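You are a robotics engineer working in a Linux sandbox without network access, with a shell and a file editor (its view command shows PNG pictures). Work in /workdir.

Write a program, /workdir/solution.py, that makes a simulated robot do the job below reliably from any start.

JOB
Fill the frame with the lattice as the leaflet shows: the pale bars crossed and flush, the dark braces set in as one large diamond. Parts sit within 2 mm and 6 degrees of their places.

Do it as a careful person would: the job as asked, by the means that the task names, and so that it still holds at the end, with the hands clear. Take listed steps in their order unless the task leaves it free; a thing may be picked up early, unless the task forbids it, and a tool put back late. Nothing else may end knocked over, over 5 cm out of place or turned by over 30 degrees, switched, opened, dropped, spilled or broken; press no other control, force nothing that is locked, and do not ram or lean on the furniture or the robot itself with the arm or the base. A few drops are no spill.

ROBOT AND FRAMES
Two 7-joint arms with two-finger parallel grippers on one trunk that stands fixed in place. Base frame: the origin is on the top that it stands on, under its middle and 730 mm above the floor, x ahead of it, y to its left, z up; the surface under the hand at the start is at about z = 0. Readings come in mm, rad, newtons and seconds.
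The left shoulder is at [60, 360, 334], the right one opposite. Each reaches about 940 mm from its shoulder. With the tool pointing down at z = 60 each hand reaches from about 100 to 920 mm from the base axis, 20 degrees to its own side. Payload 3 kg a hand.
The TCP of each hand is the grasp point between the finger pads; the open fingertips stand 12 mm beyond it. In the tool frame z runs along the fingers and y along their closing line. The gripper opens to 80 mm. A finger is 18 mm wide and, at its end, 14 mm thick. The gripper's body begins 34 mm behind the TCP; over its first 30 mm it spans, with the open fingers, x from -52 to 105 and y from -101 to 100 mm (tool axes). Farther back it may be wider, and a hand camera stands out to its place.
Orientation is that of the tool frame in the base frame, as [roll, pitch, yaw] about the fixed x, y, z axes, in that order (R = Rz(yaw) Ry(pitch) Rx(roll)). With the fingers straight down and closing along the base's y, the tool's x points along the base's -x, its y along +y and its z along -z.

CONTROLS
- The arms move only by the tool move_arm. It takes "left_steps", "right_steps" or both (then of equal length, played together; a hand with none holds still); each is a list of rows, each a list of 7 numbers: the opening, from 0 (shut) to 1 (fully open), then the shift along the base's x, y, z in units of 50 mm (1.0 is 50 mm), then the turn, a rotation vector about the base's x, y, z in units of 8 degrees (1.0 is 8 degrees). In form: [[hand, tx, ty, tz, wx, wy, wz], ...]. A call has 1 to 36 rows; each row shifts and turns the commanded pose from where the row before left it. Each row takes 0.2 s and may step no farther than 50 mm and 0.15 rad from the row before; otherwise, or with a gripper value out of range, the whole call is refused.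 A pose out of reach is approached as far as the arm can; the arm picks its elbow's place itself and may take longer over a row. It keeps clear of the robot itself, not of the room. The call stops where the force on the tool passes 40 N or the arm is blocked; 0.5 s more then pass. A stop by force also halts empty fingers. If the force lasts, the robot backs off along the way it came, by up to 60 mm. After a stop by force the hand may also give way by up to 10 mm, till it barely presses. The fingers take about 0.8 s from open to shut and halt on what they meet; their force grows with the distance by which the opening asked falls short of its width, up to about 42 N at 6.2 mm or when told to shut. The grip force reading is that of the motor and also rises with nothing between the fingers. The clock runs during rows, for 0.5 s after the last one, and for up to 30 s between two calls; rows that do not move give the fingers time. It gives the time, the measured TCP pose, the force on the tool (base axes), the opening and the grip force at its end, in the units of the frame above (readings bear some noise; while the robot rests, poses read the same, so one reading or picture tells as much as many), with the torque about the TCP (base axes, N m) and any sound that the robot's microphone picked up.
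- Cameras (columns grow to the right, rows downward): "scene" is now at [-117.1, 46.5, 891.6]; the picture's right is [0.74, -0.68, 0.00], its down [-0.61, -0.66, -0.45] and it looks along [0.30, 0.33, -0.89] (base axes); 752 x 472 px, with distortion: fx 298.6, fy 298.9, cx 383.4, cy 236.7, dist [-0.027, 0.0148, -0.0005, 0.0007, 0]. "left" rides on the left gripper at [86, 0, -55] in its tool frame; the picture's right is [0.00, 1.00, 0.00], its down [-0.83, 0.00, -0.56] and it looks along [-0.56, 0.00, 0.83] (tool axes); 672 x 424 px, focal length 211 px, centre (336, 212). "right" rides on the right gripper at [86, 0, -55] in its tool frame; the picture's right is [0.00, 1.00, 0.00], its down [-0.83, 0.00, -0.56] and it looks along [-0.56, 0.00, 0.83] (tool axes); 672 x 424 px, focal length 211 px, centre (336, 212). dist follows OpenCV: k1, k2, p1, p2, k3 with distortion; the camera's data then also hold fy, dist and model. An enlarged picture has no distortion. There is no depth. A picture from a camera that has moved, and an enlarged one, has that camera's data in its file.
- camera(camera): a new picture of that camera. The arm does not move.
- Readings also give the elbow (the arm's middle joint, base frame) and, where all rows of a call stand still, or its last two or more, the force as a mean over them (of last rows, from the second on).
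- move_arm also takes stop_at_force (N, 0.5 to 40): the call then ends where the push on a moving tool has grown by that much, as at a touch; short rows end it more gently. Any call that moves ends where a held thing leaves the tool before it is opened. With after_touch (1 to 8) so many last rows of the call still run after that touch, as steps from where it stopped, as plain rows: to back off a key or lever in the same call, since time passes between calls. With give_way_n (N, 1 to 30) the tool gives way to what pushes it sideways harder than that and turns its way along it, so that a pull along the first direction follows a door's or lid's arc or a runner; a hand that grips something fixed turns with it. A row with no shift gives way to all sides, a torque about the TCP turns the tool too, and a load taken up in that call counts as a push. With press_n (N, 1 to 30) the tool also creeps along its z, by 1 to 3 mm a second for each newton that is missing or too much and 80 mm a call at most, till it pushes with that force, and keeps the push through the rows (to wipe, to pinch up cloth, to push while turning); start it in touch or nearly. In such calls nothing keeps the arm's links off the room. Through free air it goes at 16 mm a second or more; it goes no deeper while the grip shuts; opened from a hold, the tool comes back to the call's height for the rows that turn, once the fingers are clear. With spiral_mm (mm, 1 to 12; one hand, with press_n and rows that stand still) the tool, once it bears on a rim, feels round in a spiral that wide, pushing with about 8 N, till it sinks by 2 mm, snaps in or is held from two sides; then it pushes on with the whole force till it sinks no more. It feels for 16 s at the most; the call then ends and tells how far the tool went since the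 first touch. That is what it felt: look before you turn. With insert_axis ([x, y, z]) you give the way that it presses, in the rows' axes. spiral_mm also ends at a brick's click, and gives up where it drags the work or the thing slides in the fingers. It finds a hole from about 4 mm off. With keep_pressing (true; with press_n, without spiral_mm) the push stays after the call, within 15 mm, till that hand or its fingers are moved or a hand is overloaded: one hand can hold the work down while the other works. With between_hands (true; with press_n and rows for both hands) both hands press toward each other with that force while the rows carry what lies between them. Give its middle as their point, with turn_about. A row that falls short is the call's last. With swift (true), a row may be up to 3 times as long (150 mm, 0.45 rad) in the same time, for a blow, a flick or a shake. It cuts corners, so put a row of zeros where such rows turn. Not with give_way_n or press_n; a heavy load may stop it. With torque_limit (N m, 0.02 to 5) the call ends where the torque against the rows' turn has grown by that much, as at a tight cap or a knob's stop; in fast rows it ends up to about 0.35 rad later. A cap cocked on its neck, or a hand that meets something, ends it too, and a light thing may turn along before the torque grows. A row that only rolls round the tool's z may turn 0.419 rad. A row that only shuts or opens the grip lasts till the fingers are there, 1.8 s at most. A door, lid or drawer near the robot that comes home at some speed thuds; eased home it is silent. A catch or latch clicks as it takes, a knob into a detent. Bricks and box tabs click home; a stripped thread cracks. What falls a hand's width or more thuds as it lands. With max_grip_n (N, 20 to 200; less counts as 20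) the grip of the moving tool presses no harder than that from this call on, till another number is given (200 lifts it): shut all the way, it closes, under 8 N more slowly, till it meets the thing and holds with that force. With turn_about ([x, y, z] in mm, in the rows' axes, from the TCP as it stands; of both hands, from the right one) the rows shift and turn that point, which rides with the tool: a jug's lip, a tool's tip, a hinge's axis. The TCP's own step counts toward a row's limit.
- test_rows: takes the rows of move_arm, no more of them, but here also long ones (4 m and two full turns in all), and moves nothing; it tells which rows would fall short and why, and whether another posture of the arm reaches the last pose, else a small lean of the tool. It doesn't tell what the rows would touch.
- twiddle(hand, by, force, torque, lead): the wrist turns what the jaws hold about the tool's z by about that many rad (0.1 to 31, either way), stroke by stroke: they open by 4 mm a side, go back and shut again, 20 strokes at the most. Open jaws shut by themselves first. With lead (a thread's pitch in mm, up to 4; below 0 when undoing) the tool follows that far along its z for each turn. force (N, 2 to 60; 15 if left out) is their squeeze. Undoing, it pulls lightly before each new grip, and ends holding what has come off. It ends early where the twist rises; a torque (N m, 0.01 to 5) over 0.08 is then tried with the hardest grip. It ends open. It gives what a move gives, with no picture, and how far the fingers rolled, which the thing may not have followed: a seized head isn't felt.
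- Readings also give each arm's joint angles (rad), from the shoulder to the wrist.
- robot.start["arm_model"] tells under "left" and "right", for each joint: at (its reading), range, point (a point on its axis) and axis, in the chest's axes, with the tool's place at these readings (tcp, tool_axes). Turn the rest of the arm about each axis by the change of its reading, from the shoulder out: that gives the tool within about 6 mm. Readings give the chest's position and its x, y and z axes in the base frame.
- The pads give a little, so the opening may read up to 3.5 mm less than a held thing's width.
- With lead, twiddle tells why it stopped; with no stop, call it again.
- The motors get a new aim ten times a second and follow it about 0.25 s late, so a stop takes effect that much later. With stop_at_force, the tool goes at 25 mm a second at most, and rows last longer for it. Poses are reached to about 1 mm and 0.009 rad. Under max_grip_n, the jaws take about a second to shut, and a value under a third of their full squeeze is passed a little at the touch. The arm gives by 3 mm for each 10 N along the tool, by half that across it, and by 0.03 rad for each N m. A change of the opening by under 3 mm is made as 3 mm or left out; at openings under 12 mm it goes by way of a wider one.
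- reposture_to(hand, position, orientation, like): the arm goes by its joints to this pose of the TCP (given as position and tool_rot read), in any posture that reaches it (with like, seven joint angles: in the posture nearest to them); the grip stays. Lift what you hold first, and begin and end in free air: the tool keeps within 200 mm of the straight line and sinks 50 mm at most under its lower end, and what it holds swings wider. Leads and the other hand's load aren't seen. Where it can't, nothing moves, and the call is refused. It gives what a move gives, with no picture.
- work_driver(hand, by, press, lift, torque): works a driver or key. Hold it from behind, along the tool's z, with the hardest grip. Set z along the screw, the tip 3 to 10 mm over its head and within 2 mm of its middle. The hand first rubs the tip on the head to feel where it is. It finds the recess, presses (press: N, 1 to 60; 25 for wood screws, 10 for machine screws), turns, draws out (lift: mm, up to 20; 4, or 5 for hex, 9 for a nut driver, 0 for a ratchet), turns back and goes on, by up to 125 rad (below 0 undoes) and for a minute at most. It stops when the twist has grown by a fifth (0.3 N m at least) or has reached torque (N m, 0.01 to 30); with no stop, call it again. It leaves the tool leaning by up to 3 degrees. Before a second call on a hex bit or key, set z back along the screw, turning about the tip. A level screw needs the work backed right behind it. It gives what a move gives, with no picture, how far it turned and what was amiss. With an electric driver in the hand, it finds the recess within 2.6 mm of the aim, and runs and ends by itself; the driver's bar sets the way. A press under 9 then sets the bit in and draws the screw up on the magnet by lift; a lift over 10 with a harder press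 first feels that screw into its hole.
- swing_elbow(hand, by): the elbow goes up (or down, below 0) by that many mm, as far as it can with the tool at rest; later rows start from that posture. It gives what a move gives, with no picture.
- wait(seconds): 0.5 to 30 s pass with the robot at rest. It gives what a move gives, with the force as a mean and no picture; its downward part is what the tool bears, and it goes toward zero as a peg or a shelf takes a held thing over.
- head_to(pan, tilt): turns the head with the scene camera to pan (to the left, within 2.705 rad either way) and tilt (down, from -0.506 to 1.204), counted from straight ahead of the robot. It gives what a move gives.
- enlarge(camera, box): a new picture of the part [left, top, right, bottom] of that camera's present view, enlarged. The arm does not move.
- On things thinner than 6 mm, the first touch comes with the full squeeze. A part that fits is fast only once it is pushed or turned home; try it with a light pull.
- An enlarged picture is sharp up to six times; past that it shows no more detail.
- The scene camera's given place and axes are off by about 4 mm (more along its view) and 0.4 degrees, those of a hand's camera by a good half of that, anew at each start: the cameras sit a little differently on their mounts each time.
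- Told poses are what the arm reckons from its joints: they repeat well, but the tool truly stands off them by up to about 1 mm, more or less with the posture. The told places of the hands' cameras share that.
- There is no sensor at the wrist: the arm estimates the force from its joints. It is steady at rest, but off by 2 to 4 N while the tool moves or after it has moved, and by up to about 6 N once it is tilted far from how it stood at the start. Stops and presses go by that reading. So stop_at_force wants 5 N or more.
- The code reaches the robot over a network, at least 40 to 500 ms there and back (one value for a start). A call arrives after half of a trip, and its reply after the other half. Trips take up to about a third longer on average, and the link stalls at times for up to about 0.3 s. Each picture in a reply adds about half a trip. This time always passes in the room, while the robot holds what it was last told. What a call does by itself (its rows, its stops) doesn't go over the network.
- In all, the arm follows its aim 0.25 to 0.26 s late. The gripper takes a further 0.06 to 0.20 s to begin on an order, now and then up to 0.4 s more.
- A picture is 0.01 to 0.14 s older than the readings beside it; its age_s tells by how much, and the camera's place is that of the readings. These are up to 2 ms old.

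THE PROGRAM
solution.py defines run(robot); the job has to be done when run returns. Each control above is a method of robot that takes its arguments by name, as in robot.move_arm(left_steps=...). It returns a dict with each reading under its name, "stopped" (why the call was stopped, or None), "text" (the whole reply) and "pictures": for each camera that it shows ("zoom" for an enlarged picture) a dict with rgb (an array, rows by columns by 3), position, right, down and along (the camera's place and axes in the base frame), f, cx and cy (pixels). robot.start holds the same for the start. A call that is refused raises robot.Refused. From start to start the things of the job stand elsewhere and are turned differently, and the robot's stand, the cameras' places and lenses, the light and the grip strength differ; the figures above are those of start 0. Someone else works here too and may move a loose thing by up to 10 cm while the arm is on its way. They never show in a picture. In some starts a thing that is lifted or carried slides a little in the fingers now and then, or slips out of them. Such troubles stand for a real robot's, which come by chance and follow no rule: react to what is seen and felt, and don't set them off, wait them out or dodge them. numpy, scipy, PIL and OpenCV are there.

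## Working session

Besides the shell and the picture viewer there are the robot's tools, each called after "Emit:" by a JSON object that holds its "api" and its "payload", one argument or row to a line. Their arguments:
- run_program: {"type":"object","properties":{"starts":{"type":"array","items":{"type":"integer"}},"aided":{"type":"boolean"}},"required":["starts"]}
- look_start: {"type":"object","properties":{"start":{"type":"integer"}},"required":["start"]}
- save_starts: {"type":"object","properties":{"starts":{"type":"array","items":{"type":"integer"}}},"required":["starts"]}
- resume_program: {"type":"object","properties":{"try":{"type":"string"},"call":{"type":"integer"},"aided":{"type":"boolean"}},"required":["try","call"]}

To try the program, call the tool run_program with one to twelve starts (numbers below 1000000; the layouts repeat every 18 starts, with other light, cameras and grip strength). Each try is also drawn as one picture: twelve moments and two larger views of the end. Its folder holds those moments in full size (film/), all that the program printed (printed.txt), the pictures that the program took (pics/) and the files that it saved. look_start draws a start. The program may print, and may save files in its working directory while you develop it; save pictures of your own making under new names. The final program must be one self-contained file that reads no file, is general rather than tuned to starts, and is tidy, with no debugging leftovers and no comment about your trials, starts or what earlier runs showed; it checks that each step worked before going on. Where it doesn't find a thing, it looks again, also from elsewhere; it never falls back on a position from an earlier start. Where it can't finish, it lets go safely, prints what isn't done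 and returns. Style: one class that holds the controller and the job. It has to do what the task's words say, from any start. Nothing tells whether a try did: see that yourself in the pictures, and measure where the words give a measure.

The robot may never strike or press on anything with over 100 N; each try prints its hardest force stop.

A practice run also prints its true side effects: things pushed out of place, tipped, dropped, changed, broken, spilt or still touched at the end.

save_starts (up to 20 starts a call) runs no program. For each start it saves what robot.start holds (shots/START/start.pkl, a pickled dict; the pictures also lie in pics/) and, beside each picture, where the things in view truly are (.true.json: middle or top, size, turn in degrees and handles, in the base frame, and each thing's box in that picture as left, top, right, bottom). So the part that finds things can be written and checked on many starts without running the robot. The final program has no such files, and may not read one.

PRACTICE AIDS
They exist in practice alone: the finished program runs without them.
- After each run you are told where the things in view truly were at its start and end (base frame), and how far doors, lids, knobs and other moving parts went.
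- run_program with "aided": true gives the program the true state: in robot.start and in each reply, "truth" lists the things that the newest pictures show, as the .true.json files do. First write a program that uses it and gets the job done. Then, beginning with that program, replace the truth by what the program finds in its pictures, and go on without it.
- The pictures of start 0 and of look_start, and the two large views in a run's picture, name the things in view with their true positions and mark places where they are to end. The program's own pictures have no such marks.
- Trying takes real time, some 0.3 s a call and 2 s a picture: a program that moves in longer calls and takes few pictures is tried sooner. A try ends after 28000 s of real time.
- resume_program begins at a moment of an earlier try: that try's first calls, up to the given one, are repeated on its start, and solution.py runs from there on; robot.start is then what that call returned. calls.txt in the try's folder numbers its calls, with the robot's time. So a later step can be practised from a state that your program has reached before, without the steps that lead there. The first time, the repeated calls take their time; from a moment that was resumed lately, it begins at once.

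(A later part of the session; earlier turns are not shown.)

```bash
cd /workdir; cat dev/e7.py; cat dev/e8.py; cat dev/mont.py; cat dev/last.sh; cat dev/ho.py
```

```text
def run(robot):
    b=B(robot); h='left'
    b.go('right',[450,-550,350],DOWN)
    grip(b,h,0,max_grip_n=25)
    R=DOWN; P=np.array([305,-213,17.])
    jump(b,h,P+[0,0,60],R); c=C(b,h)
    c.path([(P+[0,0,4],R)]); r=c.path([(P+[0,0,-2.2],R)],step=2.5); print(r['left_position'],r['left_force'])
    r=c.path([(P+[30,-30,-2.2],R)],step=5); print(r['left_position'],r['left_force'])
    c.path([(P+[30,-30,50],R)]); t,_=truth(b,P); print(t)
    Cn=np.array(t['centre'],float); Cn[2]=2.5; L=dirv(t['yaw']); L*=np.sign(L[0]); W=np.cross(UP,L)
    al=math.radians(25)
    # A leans to -L, camera on -L side
    zA=-math.cos(al)*UP+math.sin(al)*L; RA=frame_tool(W,zA); print(RA)
    corner=np.array([9,0,12.]); pA=Cn-21*L-[0,0,1.7]-RA@corner
    grip(b,h,0.36)
    c.path([(pA+[0,0,40],RA),(pA+[0,0,5],RA)]); r=c.path([(pA,RA)],step=2.5); print(r['left_position']-pA,r['left_force'])
    grip(b,h,0); zoom(b,h,Cn,90)
    c.path([(pA+[0,0,60],RA)],step=15); zoom(b,h,Cn+[0,0,60],90,near=30)
    P0=np.c_[L,W,UP]; relR=P0.T@RA; relp=P0.T@(pA-Cn)
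    H=np.array([420,-40,100.])
    P1=RZ(-30)@RX(-45)   # T leans to +y ; W = (0,.7,-.7)
    c.path([(H+P1@relp,P1@relR)],step=25); print(b.st['left_position'],c.p,b.st['left_joint angles'])
    zoom(b,h,H,90,near=30)
    L1,W1,T1=P1.T
    for be in (25,):
        be=math.radians(be); zB=math.cos(be)*W1-math.sin(be)*L1; RB=frame_tool(T1,zB)
        if RB[:,0]@L1>0: RB=frame_tool(-T1,zB)
        pB=H+19*L1-8*W1
        grip(b,'right',0.3)
        jump(b,'right',pB-110*zB,RB); cb=C(b,'right')
        print(tst(b,'right',[(pB-40*zB,RB),(pB-20*zB,RB),(pB,RB)]))
        cb.path([(pB-25*zB,RB)]); zoom(b,'right',H,100,near=30)
        r=cb.path([(pB,RB)],step=8); print(r['right_position']-pB,r['right_force'],r['stopped'])
        b.pic('right'); b.pic('left')
        grip(b,'right',0,max_grip_n=25); print(b.st['left_force'])
        grip(b,h,0.4)
        c.path([(c.p-70*c.R[:,2],c.R)],step=20); zoom(b,'right',H,100,near=30)

    P2=frame_tool([0,1,0],[0,0,1]) 
    relR=P1.T@RB; relp=P1.T@(pB-H)
    c.path([(c.p+[0,200,100],c.R)])
    P2=np.c_[dirv(-30),-UP,np.cross(dirv(-30),-UP)]
    S=np.array([400,-55,19.])
    cb.path([(S+[0,0,40]+P2@relp,P2@relR),(S+[0,0,5]+P2@relp,P2@relR)],step=20)
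    zoom(b,'right',S,100,near=30)
    r=cb.path([(S+[0,0,-3]+P2@relp,P2@relR)],step=2,stop_at_force=5); print(r['right_position']-S-P2@relp,r['stopped'])
    zoom(b,'right',S,100,near=30)
    grip(b,'right',0.25)
    cb.path([(cb.p+[0,0,30],cb.R)],step=10);zoom(b,'right',S,100,near=30)
def run(robot):
    b=B(robot); h='right'
    b.go('left',[350,650,350],DOWN)
    def err(c):
        p,R=b.pose(h); return np.round(p-c.p,1).tolist(),np.round(np.degrees(Rot.from_matrix(R@c.R.T).as_rotvec()),2).tolist(),b.st[h+'_force']
    def tr(r,P): 
        t=sorted(r['truth'],key=lambda t:np.linalg.norm(np.array(t['centre'])-P)+(99 if 'frame' in t['name'] else 0))[0]; f=[u['centre'] for u in r['truth'] if 'frame' in u['name']]
        return t['centre'],t['yaw'],t['tilt'],t['foot_top_z'],f
    def job(src,ya,dst,yb,off,zg,tests,op=0.2):
        R=RZ(ya)@DOWN; P=np.array([*src,11+zg+12])+R[:,0]*off
        grip(b,h,0.25)
        jump(b,h,P+[0,0,70],R); c=C(b,h); c.p=P+[0,0,70]; c.R=R
        c.path([(P+[0,0,22],R)]); b.pic(h,[186,0,486,290]); c.path([(P,R)],step=8); grip(b,h,0,max_grip_n=25)
        c.path([(P+[0,0,35],R)],step=15)
        R2=RZ(yb)@DOWN; Q=np.array([*dst,14+zg+12])+R2[:,0]*off
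        c.path([(Q+[0,0,32],R2)],step=30); print('over',err(c))
        for i,(dl,dt,da) in enumerate(tests):
            R3=RZ(da)@R2; Q3=Q+R2[:,0]*dl+R2[:,1]*dt
            c.path([(Q3+[0,0,24]+[1.5,1.5,0],RZ(1.5)@RX(1)@R3),(Q3+[0,0,19],R3)]); e=err(c)
            if i==0: b.pic(h,[186,0,486,290])
            r=c.path([(Q3+[0,0,-.5],R3)],step=2.5,stop_at_force=12)
            print((dl,dt,da),e[:2],'->',np.round(r[h+'_position']-Q,1),r[h+'_force'],(r['stopped'] or '')[:18],tr(b.pic(h),Q-[0,0,10]))
            if r['stopped']: c.path([(c.p+[0,0,5],c.R)]); c.R=R3
            c.path([(Q3+[0,0,22],R3)],step=8) if i<len(tests)-1 else None
        grip(b,h,op); c.path([(c.p+[0,0,40],c.R)],step=10); print('done',tr(b.pic(h,[186,0,486,290]),Q-[0,0,10]))
    job((292,270),90,(343,0),90,23,4,[(0,0,0),(1,0,0),(-1.5,0,0),(0,1,0),(0,-1.5,0),(0,2.2,0),(0,0,0.8),(0,0,0)])
    job((376,270),90,(343,0),0,23,4,[(0,0,0),(1,0,0),(-1.5,0,0),(0,1,0),(0,-1.5,0),(0,0,0)])
import sys,glob
from PIL import Image, ImageDraw
# mont.py run pattern cols width [idx...]
d=sys.argv[1]
if d=='last': d=sorted(glob.glob('/workdir/runs/*'))[-1]
else: d=glob.glob(f'/workdir/runs/{d}*')[0]
f=sorted(glob.glob(f'{d}/pics/{sys.argv[2]}.png'),key=lambda x:int(x.split('/')[-1].split('_')[0])); c=int(sys.argv[3]); w=int(sys.argv[4]); h=int(w*424/672)
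if len(sys.argv)>5: f=[x for x in f if int(x.split('/')[-1].split('_')[0]) in [int(a) for a in sys.argv[5:]]]
im=Image.new('RGB',(c*w,((len(f)+c-1)//c)*h))
for i,x in enumerate(f):
    a=Image.open(x).resize((w,h),Image.LANCZOS); ImageDraw.Draw(a).text((3,3),x.split('/')[-1],fill=(255,0,0)); im.paste(a,((i%c)*w,(i//c)*h))
im.save('/tmp/a.png')
#!/bin/bash
d=$(ls -d /workdir/runs/* | tail -1); cut -c1-${1:-200} $d/printed.txt
exec(open('/workdir/dev/base.py').read()); exec(open('/workdir/dev/kin.py').read())
st=pickle.load(open('/workdir/shots/16/start.pkl','rb'))
K={h:Kin(st['arm_model'][h],np.array([0,0,334.])) for h in ('left','right')}
al=math.radians(25); E=np.eye(3); L,W,T=E
res=[]
def mg(h,p,R):
    q=best_q(K[h],h,p,R)
    return (-1,q) if q is None else (np.minimum(q-K[h].rng[:,0],K[h].rng[:,1]-q).min(),q)
for yaw in range(0,360,30):
  for sw in (1,-1):
    for hx in (400,):
      P1=RZ(yaw)@RX(-45*sw); H=np.array([hx,0,110.])
      zA=-math.cos(al)*T+math.sin(al)*L; zB=math.cos(al)*W*sw-math.sin(al)*L
      out=[]
      for s in (1,-1): out.append(mg('left',H+P1@(-20*L+12*T),P1@frame_tool(s*W,zA)))
      for s in (1,-1): out.append(mg('right',H+P1@(19*L-8*sw*W),P1@frame_tool(s*T,zB)))
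      print(yaw,sw,hx,'zA',np.round(P1@zA,2),'zB',np.round(P1@zB,2),[round(float(o[0]),2) for o in out])
```

View /workdir/start0/pics/000_scene.png

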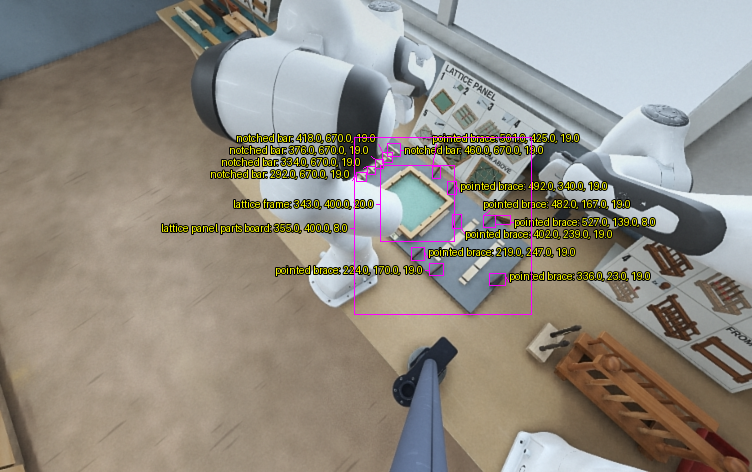

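```bash
cd /workdir; cat shots/0/pics/000_scene.true.json | head -c 1500; echo; python3 - <<'E'
import json,glob
for s in range(18):
    T={}
    for c in ('scene','left','right'):
        j=json.load(open(f'shots/{s}/pics/000_{c}.true.json'))
        L=j if isinstance(j,list) else j.get('things',j)
        for t in L:
            T[(t['name'],tuple(t['centre']))]=t
    fr=[t for t in T.values() if 'frame' in t['name']][0]
    print('start',s,'frame',fr['centre'],fr['yaw'])
    for nm in ('bar','brace'):
        print('   ',nm,[ (int(t['centre'][0]),int(t['centre'][1]),int(t['centre'][2]),int(t['yaw']),int(t['tilt'])) for t in T.values() if nm in t['name']])
E
ls runs/002_start1/pics runs/003_start1/pics
```

```text
{"time_s": 0.0, "things": [{"name": "notched bar", "centre": [202.0, 612.0, 19.0], "size": [191.0, 5.0, 16.0], "yaw": 46.0, "tilt": 0, "foot_top_z": [11.0, 27.0]}, {"name": "notched bar", "centre": [292.0, 670.0, 19.0], "size": [191.0, 5.0, 16.0], "yaw": -90.0, "tilt": 0, "foot_top_z": [11.0, 27.0], "box": [356, 172, 366, 181]}, {"name": "notched bar", "centre": [334.0, 670.0, 19.0], "size": [191.0, 5.0, 16.0], "yaw": -90.0, "tilt": 0, "foot_top_z": [11.0, 27.0], "box": [367, 166, 375, 174]}, {"name": "notched bar", "centre": [376.0, 670.0, 19.0], "size": [191.0, 5.0, 16.0], "yaw": -90.0, "tilt": 180, "foot_top_z": [11.0, 27.0], "box": [375, 159, 383, 168]}, {"name": "notched bar", "centre": [418.0, 670.0, 19.0], "size": [191.0, 5.0, 16.0], "yaw": -90.0, "tilt": 180, "foot_top_z": [11.0, 27.0], "box": [382, 152, 392, 162]}, {"name": "notched bar", "centre": [460.0, 670.0, 19.0], "size": [191.0, 5.0, 16.0], "yaw": -90.0, "tilt": 180, "foot_top_z": [11.0, 27.0], "box": [387, 143, 400, 156]}, {"name": "pointed brace", "centre": [224.0, 170.0, 19.0], "size": [57.0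, 5.0, 16.0], "yaw": 175.0, "tilt": 0, "foot_top_z": [11.0, 27.0], "box": [429, 263, 443, 275]}, {"name": "pointed brace", "centre": [402.0, 239.0, 19.0], "size": [57.0, 5.0, 16.0], "yaw": 13.0, "tilt": 0, "foot_top_z": [11.0, 27.0], "box": [452, 214, 461, 228]}, {"name": "pointed brace", "centre": [501.0, 425.0, 19.0], "size": [57.0, 5.0, 16.0], "yaw": 13.0, "tilt": 0, "foot_top_z": [11.0, 27.0], "box": [432, 166, 440, 
start 0 frame [343.0, 400.0, 20.0] -90.0
    bar [(202, 612, 19, 46, 0), (292, 670, 19, -90, 0), (334, 670, 19, -90, 0), (376, 670, 19, -90, 180), (418, 670, 19, -90, 180), (460, 670, 19, -90, 180)]
    brace [(224, 170, 19, 175, 0), (402, 239, 19, 13, 0), (501, 425, 19, 13, 0), (492, 340, 19, 9, 0), (219, 247, 19, 0, 0), (527, 139, 8, -57, 104), (336, 23, 19, 171, 0), (482, 167, 19, -180, 0)]
start 1 frame [293.0, 350.0, 20.0] -90.0
    bar [(284, 620, 19, -90, 0), (326, 620, 19, -90, 180), (368, 620, 19, -90, 180), (410, 620, 19, -90, 180)]
    brace [(299, -24, 19, 10, 0), (333, 175, 19, 23, 0), (472, 366, 3, -84, 90), (473, 253, 8, -79, 0), (283, 88, 19, 81, 0), (403, 85, 19, 172, 0), (433, 24, 19, -121, 0), (175, 197, 19, 13, 0)]
runs/002_start1/pics:
000_left.json
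000_left.png
000_right.json
000_right.png
000_scene.json
000_scene.png

runs/003_start1/pics:
000_left.json
000_left.png
000_right.json
000_right.png
000_scene.json
000_scene.png
001_zoom.json
001_zoom.png
002_zoom.json
002_zoom.png
003_zoom.json
003_zoom.png
004_zoom.json
004_zoom.pngTraceback (most recent call last):
  File "<stdin>", line 9, in <module>
IndexError: list index out of range
```

```bash
cd /workdir; python3 - <<'E'
import json,glob
for s in range(18):
    T={}
    for c in ('scene','left','right'):
        j=json.load(open(f'shots/{s}/pics/000_{c}.true.json'))
        for t in j['things']:
            T[(t['name'],tuple(t['centre']))]=t
    fr=[t['centre'] for t in T.values() if 'frame' in t['name']]
    print('start',s,'frame',fr)
    for nm in ('bar','brace'):
        print('   ',nm,[ (int(t['centre'][0]),int(t['centre'][1]),int(t['centre'][2]),int(t['yaw']),int(t['tilt'])) for t in T.values() if nm in t['name']])
print(set(t['name'] for t in T.values()))
E
python3 dev/mont.py 003 '*zoom' 2 672
```

```text
start 0 frame [[343.0, 400.0, 20.0]]
    bar [(202, 612, 19, 46, 0), (292, 670, 19, -90, 0), (334, 670, 19, -90, 0), (376, 670, 19, -90, 180), (418, 670, 19, -90, 180), (460, 670, 19, -90, 180)]
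    brace [(224, 170, 19, 175, 0), (402, 239, 19, 13, 0), (501, 425, 19, 13, 0), (492, 340, 19, 9, 0), (219, 247, 19, 0, 0), (527, 139, 8, -57, 104), (336, 23, 19, 171, 0), (482, 167, 19, -180, 0)]
start 1 frame [[293.0, 350.0, 20.0]]
    bar [(284, 620, 19, -90, 0), (326, 620, 19, -90, 180), (368, 620, 19, -90, 180), (410, 620, 19, -90, 180)]
    brace [(299, -24, 19, 10, 0), (333, 175, 19, 23, 0), (472, 366, 3, -84, 90), (473, 253, 8, -79, 0), (283, 88, 19, 81, 0), (403, 85, 19, 172, 0), (433, 24, 19, -121, 0), (175, 197, 19, 13, 0)]
start 2 frame []
    bar [(301, 127, 19, -179, 0), (178, 344, 3, -83, 90), (250, 179, 19, -174, 0), (376, 270, 19, -90, 180), (418, 270, 19, -90, 180), (460, 270, 19, -90, 180)]
    brace [(405, -252, 19, 161, 0), (346, -151, 19, 178, 0), (429, -145, 19, -151, 0), (491, -116, 19, -64, 0), (228, -368, 19, -167, 0), (394, -373, 19, -23, 0), (227, -216, 19, 119, 0), (487, -385, 19, 14, 0)]
start 3 frame [[343.0, 0.0, 20.0]]
    bar [(218, 301, 19, 92, 0), (292, 270, 19, -90, 0), (211, 147, 19, -3, 0), (376, 270, 19, -90, 180), (418, 270, 19, -90, 180), (460, 270, 19, -90, 180)]
    brace [(468, -234, 19, 110, 0), (402, -147, 19, 177, 0), (499, 40, 19, -109, 0), (503, -100, 19, -47, 0), (262, -359, 19, -127, 0), (325, -355, 19, 105, 0), (230, -269, 19, 179, 0), (186, -321, 9, 50, 103)]
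start 4 frame [[343.0, -100.0, 20.0]]
    bar [(188, 99, 17, 138, 7), (292, 170, 19, -90, 0), (334, 170, 19, -90, 0), (376, 170, 19, -90, 180), (418, 170, 19, -90, 180), (460, 170, 19, -90, 180)]
    brace [(191, -49, 8, -86, 0), (493, -301, 19, -67, 0), (334, -265, 19, 112, 0), (425, -248, 19, -88, 0), (464, -481, 19, 24, 0), (201, -361, 19, 137, 0), (499, -433, 19, -166, 0), (299, -348, 19, 117, 0)]
start 5 frame [[343.0, -100.0, 20.0]]
    bar [(228, 246, 19, -75, 0), (292, 170, 19, -90, 0), (334, 170, 19, -90, 0), (376, 170, 19, -90, 180), (418, 170, 19, -90, 180), (460, 170, 19, -90, 180)]
    brace [(530, -476, 3, -111, 90), (349, -246, 19, -23, 0), (505, -30, 19, 82, 0), (518, -193, 8, -83, 0), (219, -327, 19, 127, 0), (285, -472, 19, -104, 0), (349, -368, 19, 144, 0)]
start 6 frame [[343.0, -100.0, 20.0]]
    bar [(212, 192, 19, 114, 0), (292, 170, 19, -90, 0), (506, 212, 19, -100, 0), (376, 170, 19, -90, 180), (418, 170, 19, -90, 180), (460, 170, 19, -90, 180)]
    brace [(275, -233, 19, 169, 0), (403, -254, 19, -172, 0), (497, -190, 19, -26, 0), (470, -314, 19, 59, 0), (190, -220, 8, 103, 0), (203, -313, 19, 59, 0), (261, -285, 19, -176, 0), (363, -501, 16, 81, 17)]
start 7 frame []
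    bar [(292, 470, 19, -90, 0), (376, 470, 19, -90, 180), (418, 470, 19, -90, 180), (460, 470, 19, -90, 180)]
    brace [(238, -122, 19, -79, 0), (326, 61, 19, -21, 0), (498, 96, 19, -90, 0), (465, 50, 19, -73, 0), (197, -11, 8, 91, 0), (192, 89, 16, -1, 19), (323, -201, 16, -92, 17), (237, -209, 9, -121, 97)]
start 8 frame [[343.0, 0.0, 20.0]]
    bar [(196, 231, 18, -127, 10), (292, 270, 19, -90, 0), (334, 270, 19, -90, 0), (376, 270, 19, -90, 180), (418, 270, 19, -90, 180), (460, 270, 19, -90, 180)]
    brace [(281, -276, 19, 176, 0), (376, -166, 19, 167, 0), (486, -181, 19, -40, 0), (524, -89, 3, 98, 90), (250, -150, 19, 162, 0), (321, -387, 19, -73, 0), (209, -261, 19, 104, 0), (358, -371, 19, 101, 0)]
start 9 frame [[343.0, 250.0, 20.0]]
    bar [(250, 520, 19, -90, 0), (334, 520, 19, -90, 0), (376, 520, 19, -90, 180), (418, 520, 19, -90, 180), (460, 520, 19, -90, 180)]
    brace [(237, 64, 19, -70, 0), (490, 229, 19, 96, 0), (381, 45, 19, -90, 0), (518, 29, 8, 79, 0), (390, -138, 19, 77, 0), (479, -125, 19, 168, 0), (337, -39, 19, -14, 0), (339, -88, 19, -9, 0)]
start 10 frame [[343.0, 100.0, 20.0]]
    bar [(214, 357, 19, 81, 0), (292, 370, 19, -90, 0), (334, 370, 19, -90, 0), (376, 370, 19, -90, 180), (418, 370, 19, -90, 180), (460, 370, 19, -90, 180)]
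    brace [(278, -309, 3, -21, 90), (323, -105, 19, -90, 0), (476, 60, 19, 114, 0), (436, -35, 19, -158, 0), (346, -161, 19, -93, 0), (179, -36, 3, -82, 90), (203, -263, 19, 89, 0), (488, -131, 19, 93, 0)]
start 11 frame [[343.0, 0.0, 20.0]]
    bar [(186, 294, 10, 73, 102), (292, 270, 19, -90, 0), (334, 270, 19, -90, 0), (376, 270, 19, -90, 180), (418, 270, 19, -90, 180), (460, 270, 19, -90, 180)]
    brace [(323, -403, 15, 95, 16), (369, -152, 19, -169, 0), (525, -200, 3, 96, 90), (503, -68, 19, 70, 0), (407, -386, 19, 5, 0), (247, -388, 19, 41, 0), (268, -168, 19, -121, 0), (302, -247, 19, -155, 0)]
start 12 frame []
    bar [(191, 107, 17, 134, 8), (292, 170, 19, -90, 0), (502, 227, 19, 78, 0), (376, 170, 19, -90, 180), (418, 170, 19, -90, 180), (460, 170, 19, -90, 180)]
    brace [(266, -437, 19, -163, 0), (331, -249, 19, 0, 0), (499, -170, 19, 146, 0), (478, -301, 19, -30, 0), (246, -374, 19, -147, 0), (292, -496, 17, 89, 19), (491, -422, 19, 123, 0), (442, -488, 19, 140, 0)]
start 13 frame [[293.0, 350.0, 20.0]]
    bar [(242, 620, 19, -90, 0), (284, 620, 19, -90, 0), (326, 620, 19, -90, 180), (368, 620, 19, -90, 180), (410, 620, 19, -90, 180)]
    brace [(429, 67, 19, -45, 0), (482, 368, 3, -106, 90), (445, 176, 19, 23, 0), (308, 212, 19, 164, 0), (151, 12, 19, -146, 0), (185, 116, 19, 176, 0), (166, 79, 19, 148, 0), (288, 80, 19, 143, 0)]
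start 14 frame [[343.0, 0.0, 20.0]]
    bar [(201, 279, 19, 92, 0), (292, 270, 19, -90, 0), (334, 270, 19, -90, 0), (376, 270, 19, -90, 180), (418, 270, 19, -90, 180), (460, 270, 19, -90, 180)]
    brace [(249, -385, 19, 139, 0), (506, 19, 19, 133, 0), (495, -194, 19, 153, 0), (491, -74, 19, -164, 0), (327, -338, 19, 28, 0), (539, -234, 3, 111, 90), (188, -144, 9, -138, 101), (315, -165, 19, 68, 0)]
start 15 frame []
    bar [(250, 370, 19, -90, 0), (195, 356, 8, -91, 0), (334, 370, 19, -90, 0), (376, 370, 19, -90, 180), (418, 370, 19, -90, 180), (460, 370, 19, -90, 180)]
    brace [(189, 40, 8, -97, 0), (477, -84, 19, 59, 0), (326, -67, 19, -27, 0), (492, 95, 19, -118, 0), (486, -256, 19, -113, 0), (534, -174, 3, 52, 90), (178, -233, 3, 111, 90), (310, -262, 19, -117, 0)]
start 16 frame [[343.0, 200.0, 20.0]]
    bar [(334, 470, 19, -90, 0), (376, 470, 19, -90, 180), (418, 470, 19, -90, 180), (460, 470, 19, -90, 180)]
    brace [(189, 174, 3, -84, 90), (323, 42, 19, -47, 0), (482, 142, 19, -87, 0), (403, 67, 19, 14, 0), (403, -182, 19, 18, 0), (308, -208, 3, 17, 90), (226, -68, 19, 85, 0), (469, -167, 19, -95, 0)]
start 17 frame [[343.0, 350.0, 20.0]]
    bar [(292, 620, 19, -90, 0), (334, 620, 19, -90, 0), (376, 620, 19, -90, 180), (418, 620, 19, -90, 180), (460, 620, 19, -90, 180)]
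    brace [(402, 57, 19, -3, 0), (498, 321, 19, -148, 0), (496, 378, 19, -28, 0), (461, 165, 19, -74, 0), (357, -44, 17, -87, 21), (181, 231, 8, 145, 98), (435, 0, 19, -22, 0), (189, 30, 16, 5, 17)]
{'lattice frame', 'notched bar', 'lattice panel parts board', 'lattice panel leaflet', 'pointed brace'}
```

View /tmp/a.png

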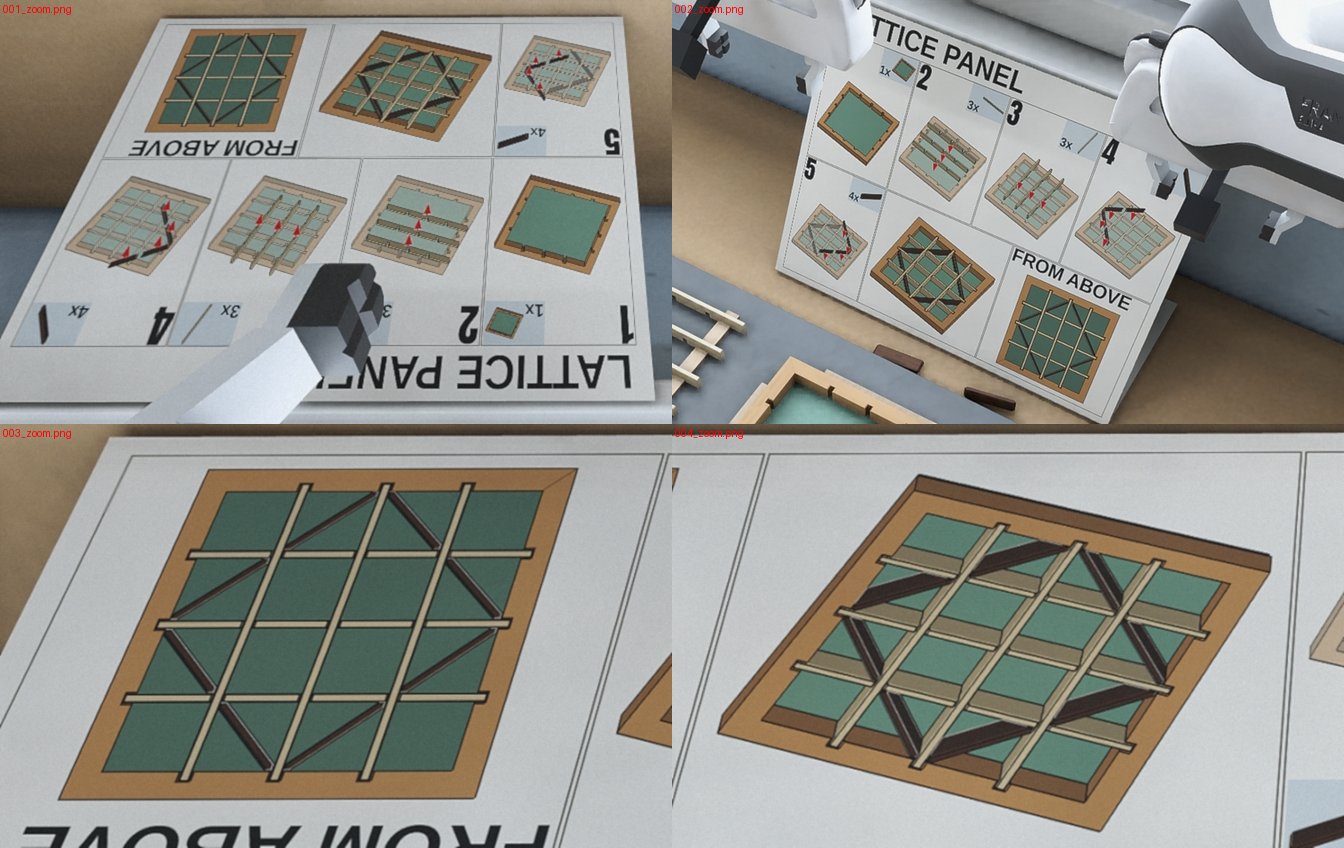

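```bash
cd /workdir; python3 - <<'E'
import json,glob,pickle,numpy as np
for s in range(18):
    T={}
    for c in ('scene','left','right'):
        j=json.load(open(f'shots/{s}/pics/000_{c}.true.json'))
        for t in j['things']:
            T[(t['name'],tuple(t['centre']))]=t
    st=pickle.load(open(f'shots/{s}/start.pkl','rb'))
    print(s,[(t['name'][:22],[int(a) for a in t['centre']],[int(a) for a in t['size']],int(t['yaw'])) for t in T.values() if not any(k in t['name'] for k in ('bar','brace','lattice frame'))])
    print('      ',st['left_position'],st['right_position'],st['head pan, tilt'], st['chest position'])
np.set_printoptions(suppress=True,precision=3,linewidth=150)
m=st['arm_model']['left']
for k in m: print(k,np.array(m[k]))
print(st.keys())
print({k:v for k,v in st['pictures']['scene'].items() if k!='rgb'})
print({k:v for k,v in st['pictures']['left'].items() if k!='rgb'})
E
```

```text
0 [('lattice panel parts bo', [355, 400, 8], [780, 310, 16], -90)]
       [368.2, 561.7, 267.4] [484.4, 23.3, 266.4] [0.826, 1.107] [-0.0, 0.0, 334.0]
1 [('lattice panel leaflet', [604, 342, 133], [420, 193, 265], -90), ('lattice panel parts bo', [305, 350, 8], [780, 310, 16], -90)]
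       [457.6, 492.2, 344.8] [548.6, 111.4, 298.6] [0.532, 1.049] [0.0, -0.1, 333.9]
2 [('lattice panel leaflet', [633, -19, 133], [420, 193, 265], -92), ('split spindle', [316, -585, 82], [13, 13, 148], 10)]
       [563.7, 199.9, 304.0] [558.4, -332.0, 293.2] [0.052, 1.103] [-0.0, 0.0, 334.0]
3 [('lattice panel leaflet', [640, 0, 133], [420, 193, 265], -90)]
       [645.0, 206.9, 356.2] [512.0, -268.2, 326.0] [-0.009, 1.129] [0.0, 0.1, 334.2]
4 [('lattice panel leaflet', [644, -103, 133], [420, 193, 265], -92)]
       [560.3, 114.8, 280.8] [451.8, -396.7, 352.3] [-0.157, 1.129] [-0.1, 0.0, 334.1]
5 [('lattice panel leaflet', [641, -22, 133], [420, 193, 265], -90), ('lattice panel parts bo', [355, -100, 8], [780, 310, 16], -90)]
       [604.8, 19.0, 250.2] [544.8, -396.8, 257.1] [-0.054, 1.063] [-0.1, 0.1, 334.1]
6 [('lattice panel leaflet', [644, -171, 133], [420, 193, 265], -91)]
       [556.3, 62.2, 351.1] [433.7, -359.8, 283.0] [-0.162, 1.108] [-0.0, 0.1, 333.7]
7 [('lattice panel leaflet', [636, 186, 133], [420, 193, 265], -87)]
       [456.7, 492.5, 341.3] [656.5, -50.1, 292.7] [0.368, 1.094] [-0.1, 0.0, 334.0]
8 [('lattice panel leaflet', [651, 10, 133], [420, 193, 265], -90)]
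       [598.3, 212.8, 349.9] [487.6, -198.4, 313.0] [-0.068, 1.105] [-0.2, 0.1, 333.9]
9 [('lattice panel leaflet', [628, 320, 133], [420, 193, 265], -91), ('lattice panel parts bo', [355, 250, 8], [780, 310, 16], -90)]
       [440.1, 508.2, 347.2] [554.2, 99.2, 328.9] [0.599, 0.934] [-0.0, 0.1, 334.1]
10 [('lattice panel leaflet', [630, 96, 133], [420, 193, 265], -89)]
       [533.9, 348.0, 261.0] [544.3, -176.7, 299.5] [0.005, 1.122] [0.0, -0.1, 334.0]
11 [('lattice panel leaflet', [640, 0, 133], [420, 193, 265], -90)]
       [552.8, 182.6, 339.3] [526.4, -249.5, 284.9] [-0.073, 1.117] [-0.0, -0.1, 334.0]
12 [('lattice panel leaflet', [651, -81, 133], [420, 193, 265], -89), ('split spindle', [316, -685, 82], [13, 13, 148], 10)]
       [590.5, -15.3, 304.2] [388.2, -492.5, 284.5] [-0.07, 1.129] [0.1, 0.0, 333.9]
13 [('lattice panel leaflet', [593, 377, 133], [420, 193, 265], -89), ('lattice panel parts bo', [305, 350, 8], [780, 310, 16], -90)]
       [380.3, 521.4, 280.4] [557.5, 53.3, 349.5] [0.75, 1.108] [-0.0, -0.2, 334.0]
14 [('lattice panel leaflet', [640, 0, 133], [420, 193, 265], -90)]
       [499.9, 148.5, 355.8] [566.2, -215.6, 257.9] [-0.058, 1.103] [0.2, 0.0, 334.0]
15 [('lattice panel leaflet', [639, 132, 133], [420, 193, 265], -90)]
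       [462.7, 474.0, 344.8] [666.2, -68.0, 285.4] [0.26, 1.138] [-0.0, -0.0, 334.2]
16 [('lattice panel leaflet', [637, 178, 133], [420, 193, 265], -87), ('lattice panel parts bo', [355, 200, 8], [780, 310, 16], -90)]
       [400.8, 539.2, 270.9] [617.8, 35.4, 274.2] [0.478, 1.093] [-0.1, 0.0, 334.0]
17 [('lattice panel leaflet', [651, 335, 133], [420, 193, 265], -90), ('lattice panel parts bo', [355, 350, 8], [780, 310, 16], -90)]
       [465.2, 484.8, 287.8] [557.9, 92.4, 279.5] [0.557, 1.073] [0.0, 0.1, 334.1]
at [-0.342 -0.318  0.043  2.534  0.018  0.926 -0.311]
range [[-2.862  2.862]
 [-1.728  1.728]
 [-2.862  2.862]
 [ 0.105  3.037]
 [-2.862  2.862]
 [-0.576  3.124]
 [-3.648  2.077]]
point [[ 60.  360.    0. ]
 [ 60.  360.    0. ]
 [-33.  326.9 300.2]
 [ 42.  349.8 326. ]
 [381.7 457.6 161. ]
 [381.7 457.6 161. ]
 [465.4 484.5  53.9]]
axis [[ 0.     0.    -1.   ]
 [-0.335  0.942  0.   ]
 [ 0.294  0.105 -0.95 ]
 [-0.296  0.955  0.013]
 [-0.761 -0.245  0.601]
 [-0.307  0.952 -0.001]
 [ 0.     0.001  1.   ]]
slides [False False False False False False False]
tcp [465.4 484.4 -46.1]
tool_axes [[-1.    -0.001  0.   ]
 [-0.001  1.    -0.001]
 [-0.    -0.001 -1.   ]]
dict_keys(['stopped', 'text', 'time', 'left_position', 'left_tool_rot', 'left_force', 'left_moment', 'left_finger_gap', 'left_grip_force', 'left_joint angles', 'left_elbow', 'right_position', 'right_tool_rot', 'right_force', 'right_moment', 'right_finger_gap', 'right_grip_force', 'right_joint angles', 'right_elbow', 'chest position', 'chest axes', 'head pan, tilt', 'pictures', 'arm_model'])
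{'position': array([-104.4,   34.6,  893.8]), 'right': array([ 0.528, -0.849,  0.   ]), 'down': array([-0.746, -0.464, -0.477]), 'along': array([ 0.405,  0.252, -0.879]), 'f': 405.5, 'cx': 383.4, 'cy': 236.7, 'fy': 406.0, 'dist': array([-0.027,  0.015, -0.001,  0.001,  0.   ]), 'model': 'radial', 'age_s': 0.016}
{'position': array([379.5, 484.4, 342.1]), 'right': array([-0.001,  1.   ,  0.   ]), 'down': array([0.828, 0.001, 0.561]), 'along': array([ 0.561,  0.001, -0.828]), 'f': 210.7, 'cx': 336.0, 'cy': 212.0, 'age_s': 0.029}
```

```bash
cd /workdir; ls runs/013_start3/pics runs/012_start16/pics; python3 dev/mont.py 012 '*zoom' 3 560
```

```text
runs/012_start16/pics:
000_left.json
000_left.png
000_right.json
000_right.png
000_scene.json
000_scene.png
010_left.json
010_left.png
016_zoom.json
016_zoom.png
019_zoom.json
019_zoom.png
021_zoom.json
021_zoom.png
027_zoom.json
027_zoom.png
030_right.json
030_right.png
031_left.json
031_left.png
035_zoom.json
035_zoom.png
039_zoom.json
039_zoom.png
041_zoom.json
041_zoom.png
045_zoom.json
045_zoom.png

runs/013_start3/pics:
000_left.json
000_left.png
000_right.json
000_right.png
000_scene.json
000_scene.png
006_zoom.json
006_zoom.png
014_zoom.json
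014_zoom.png
016_right.json
016_right.png
021_right.json
021_right.png
026_right.json
026_right.png
032_right.json
032_right.png
037_right.json
037_right.png
042_right.json
042_right.png
048_right.json
048_right.png
054_right.json
054_right.png
058_zoom.json
058_zoom.png
063_zoom.json
063_zoom.png
070_zoom.json
070_zoom.png
072_right.json
072_right.png
077_right.json
077_right.png
083_right.json
083_right.png
089_right.json
089_right.png
095_right.json
095_right.png
101_right.json
101_right.png
106_zoom.json
106_zoom.png
```

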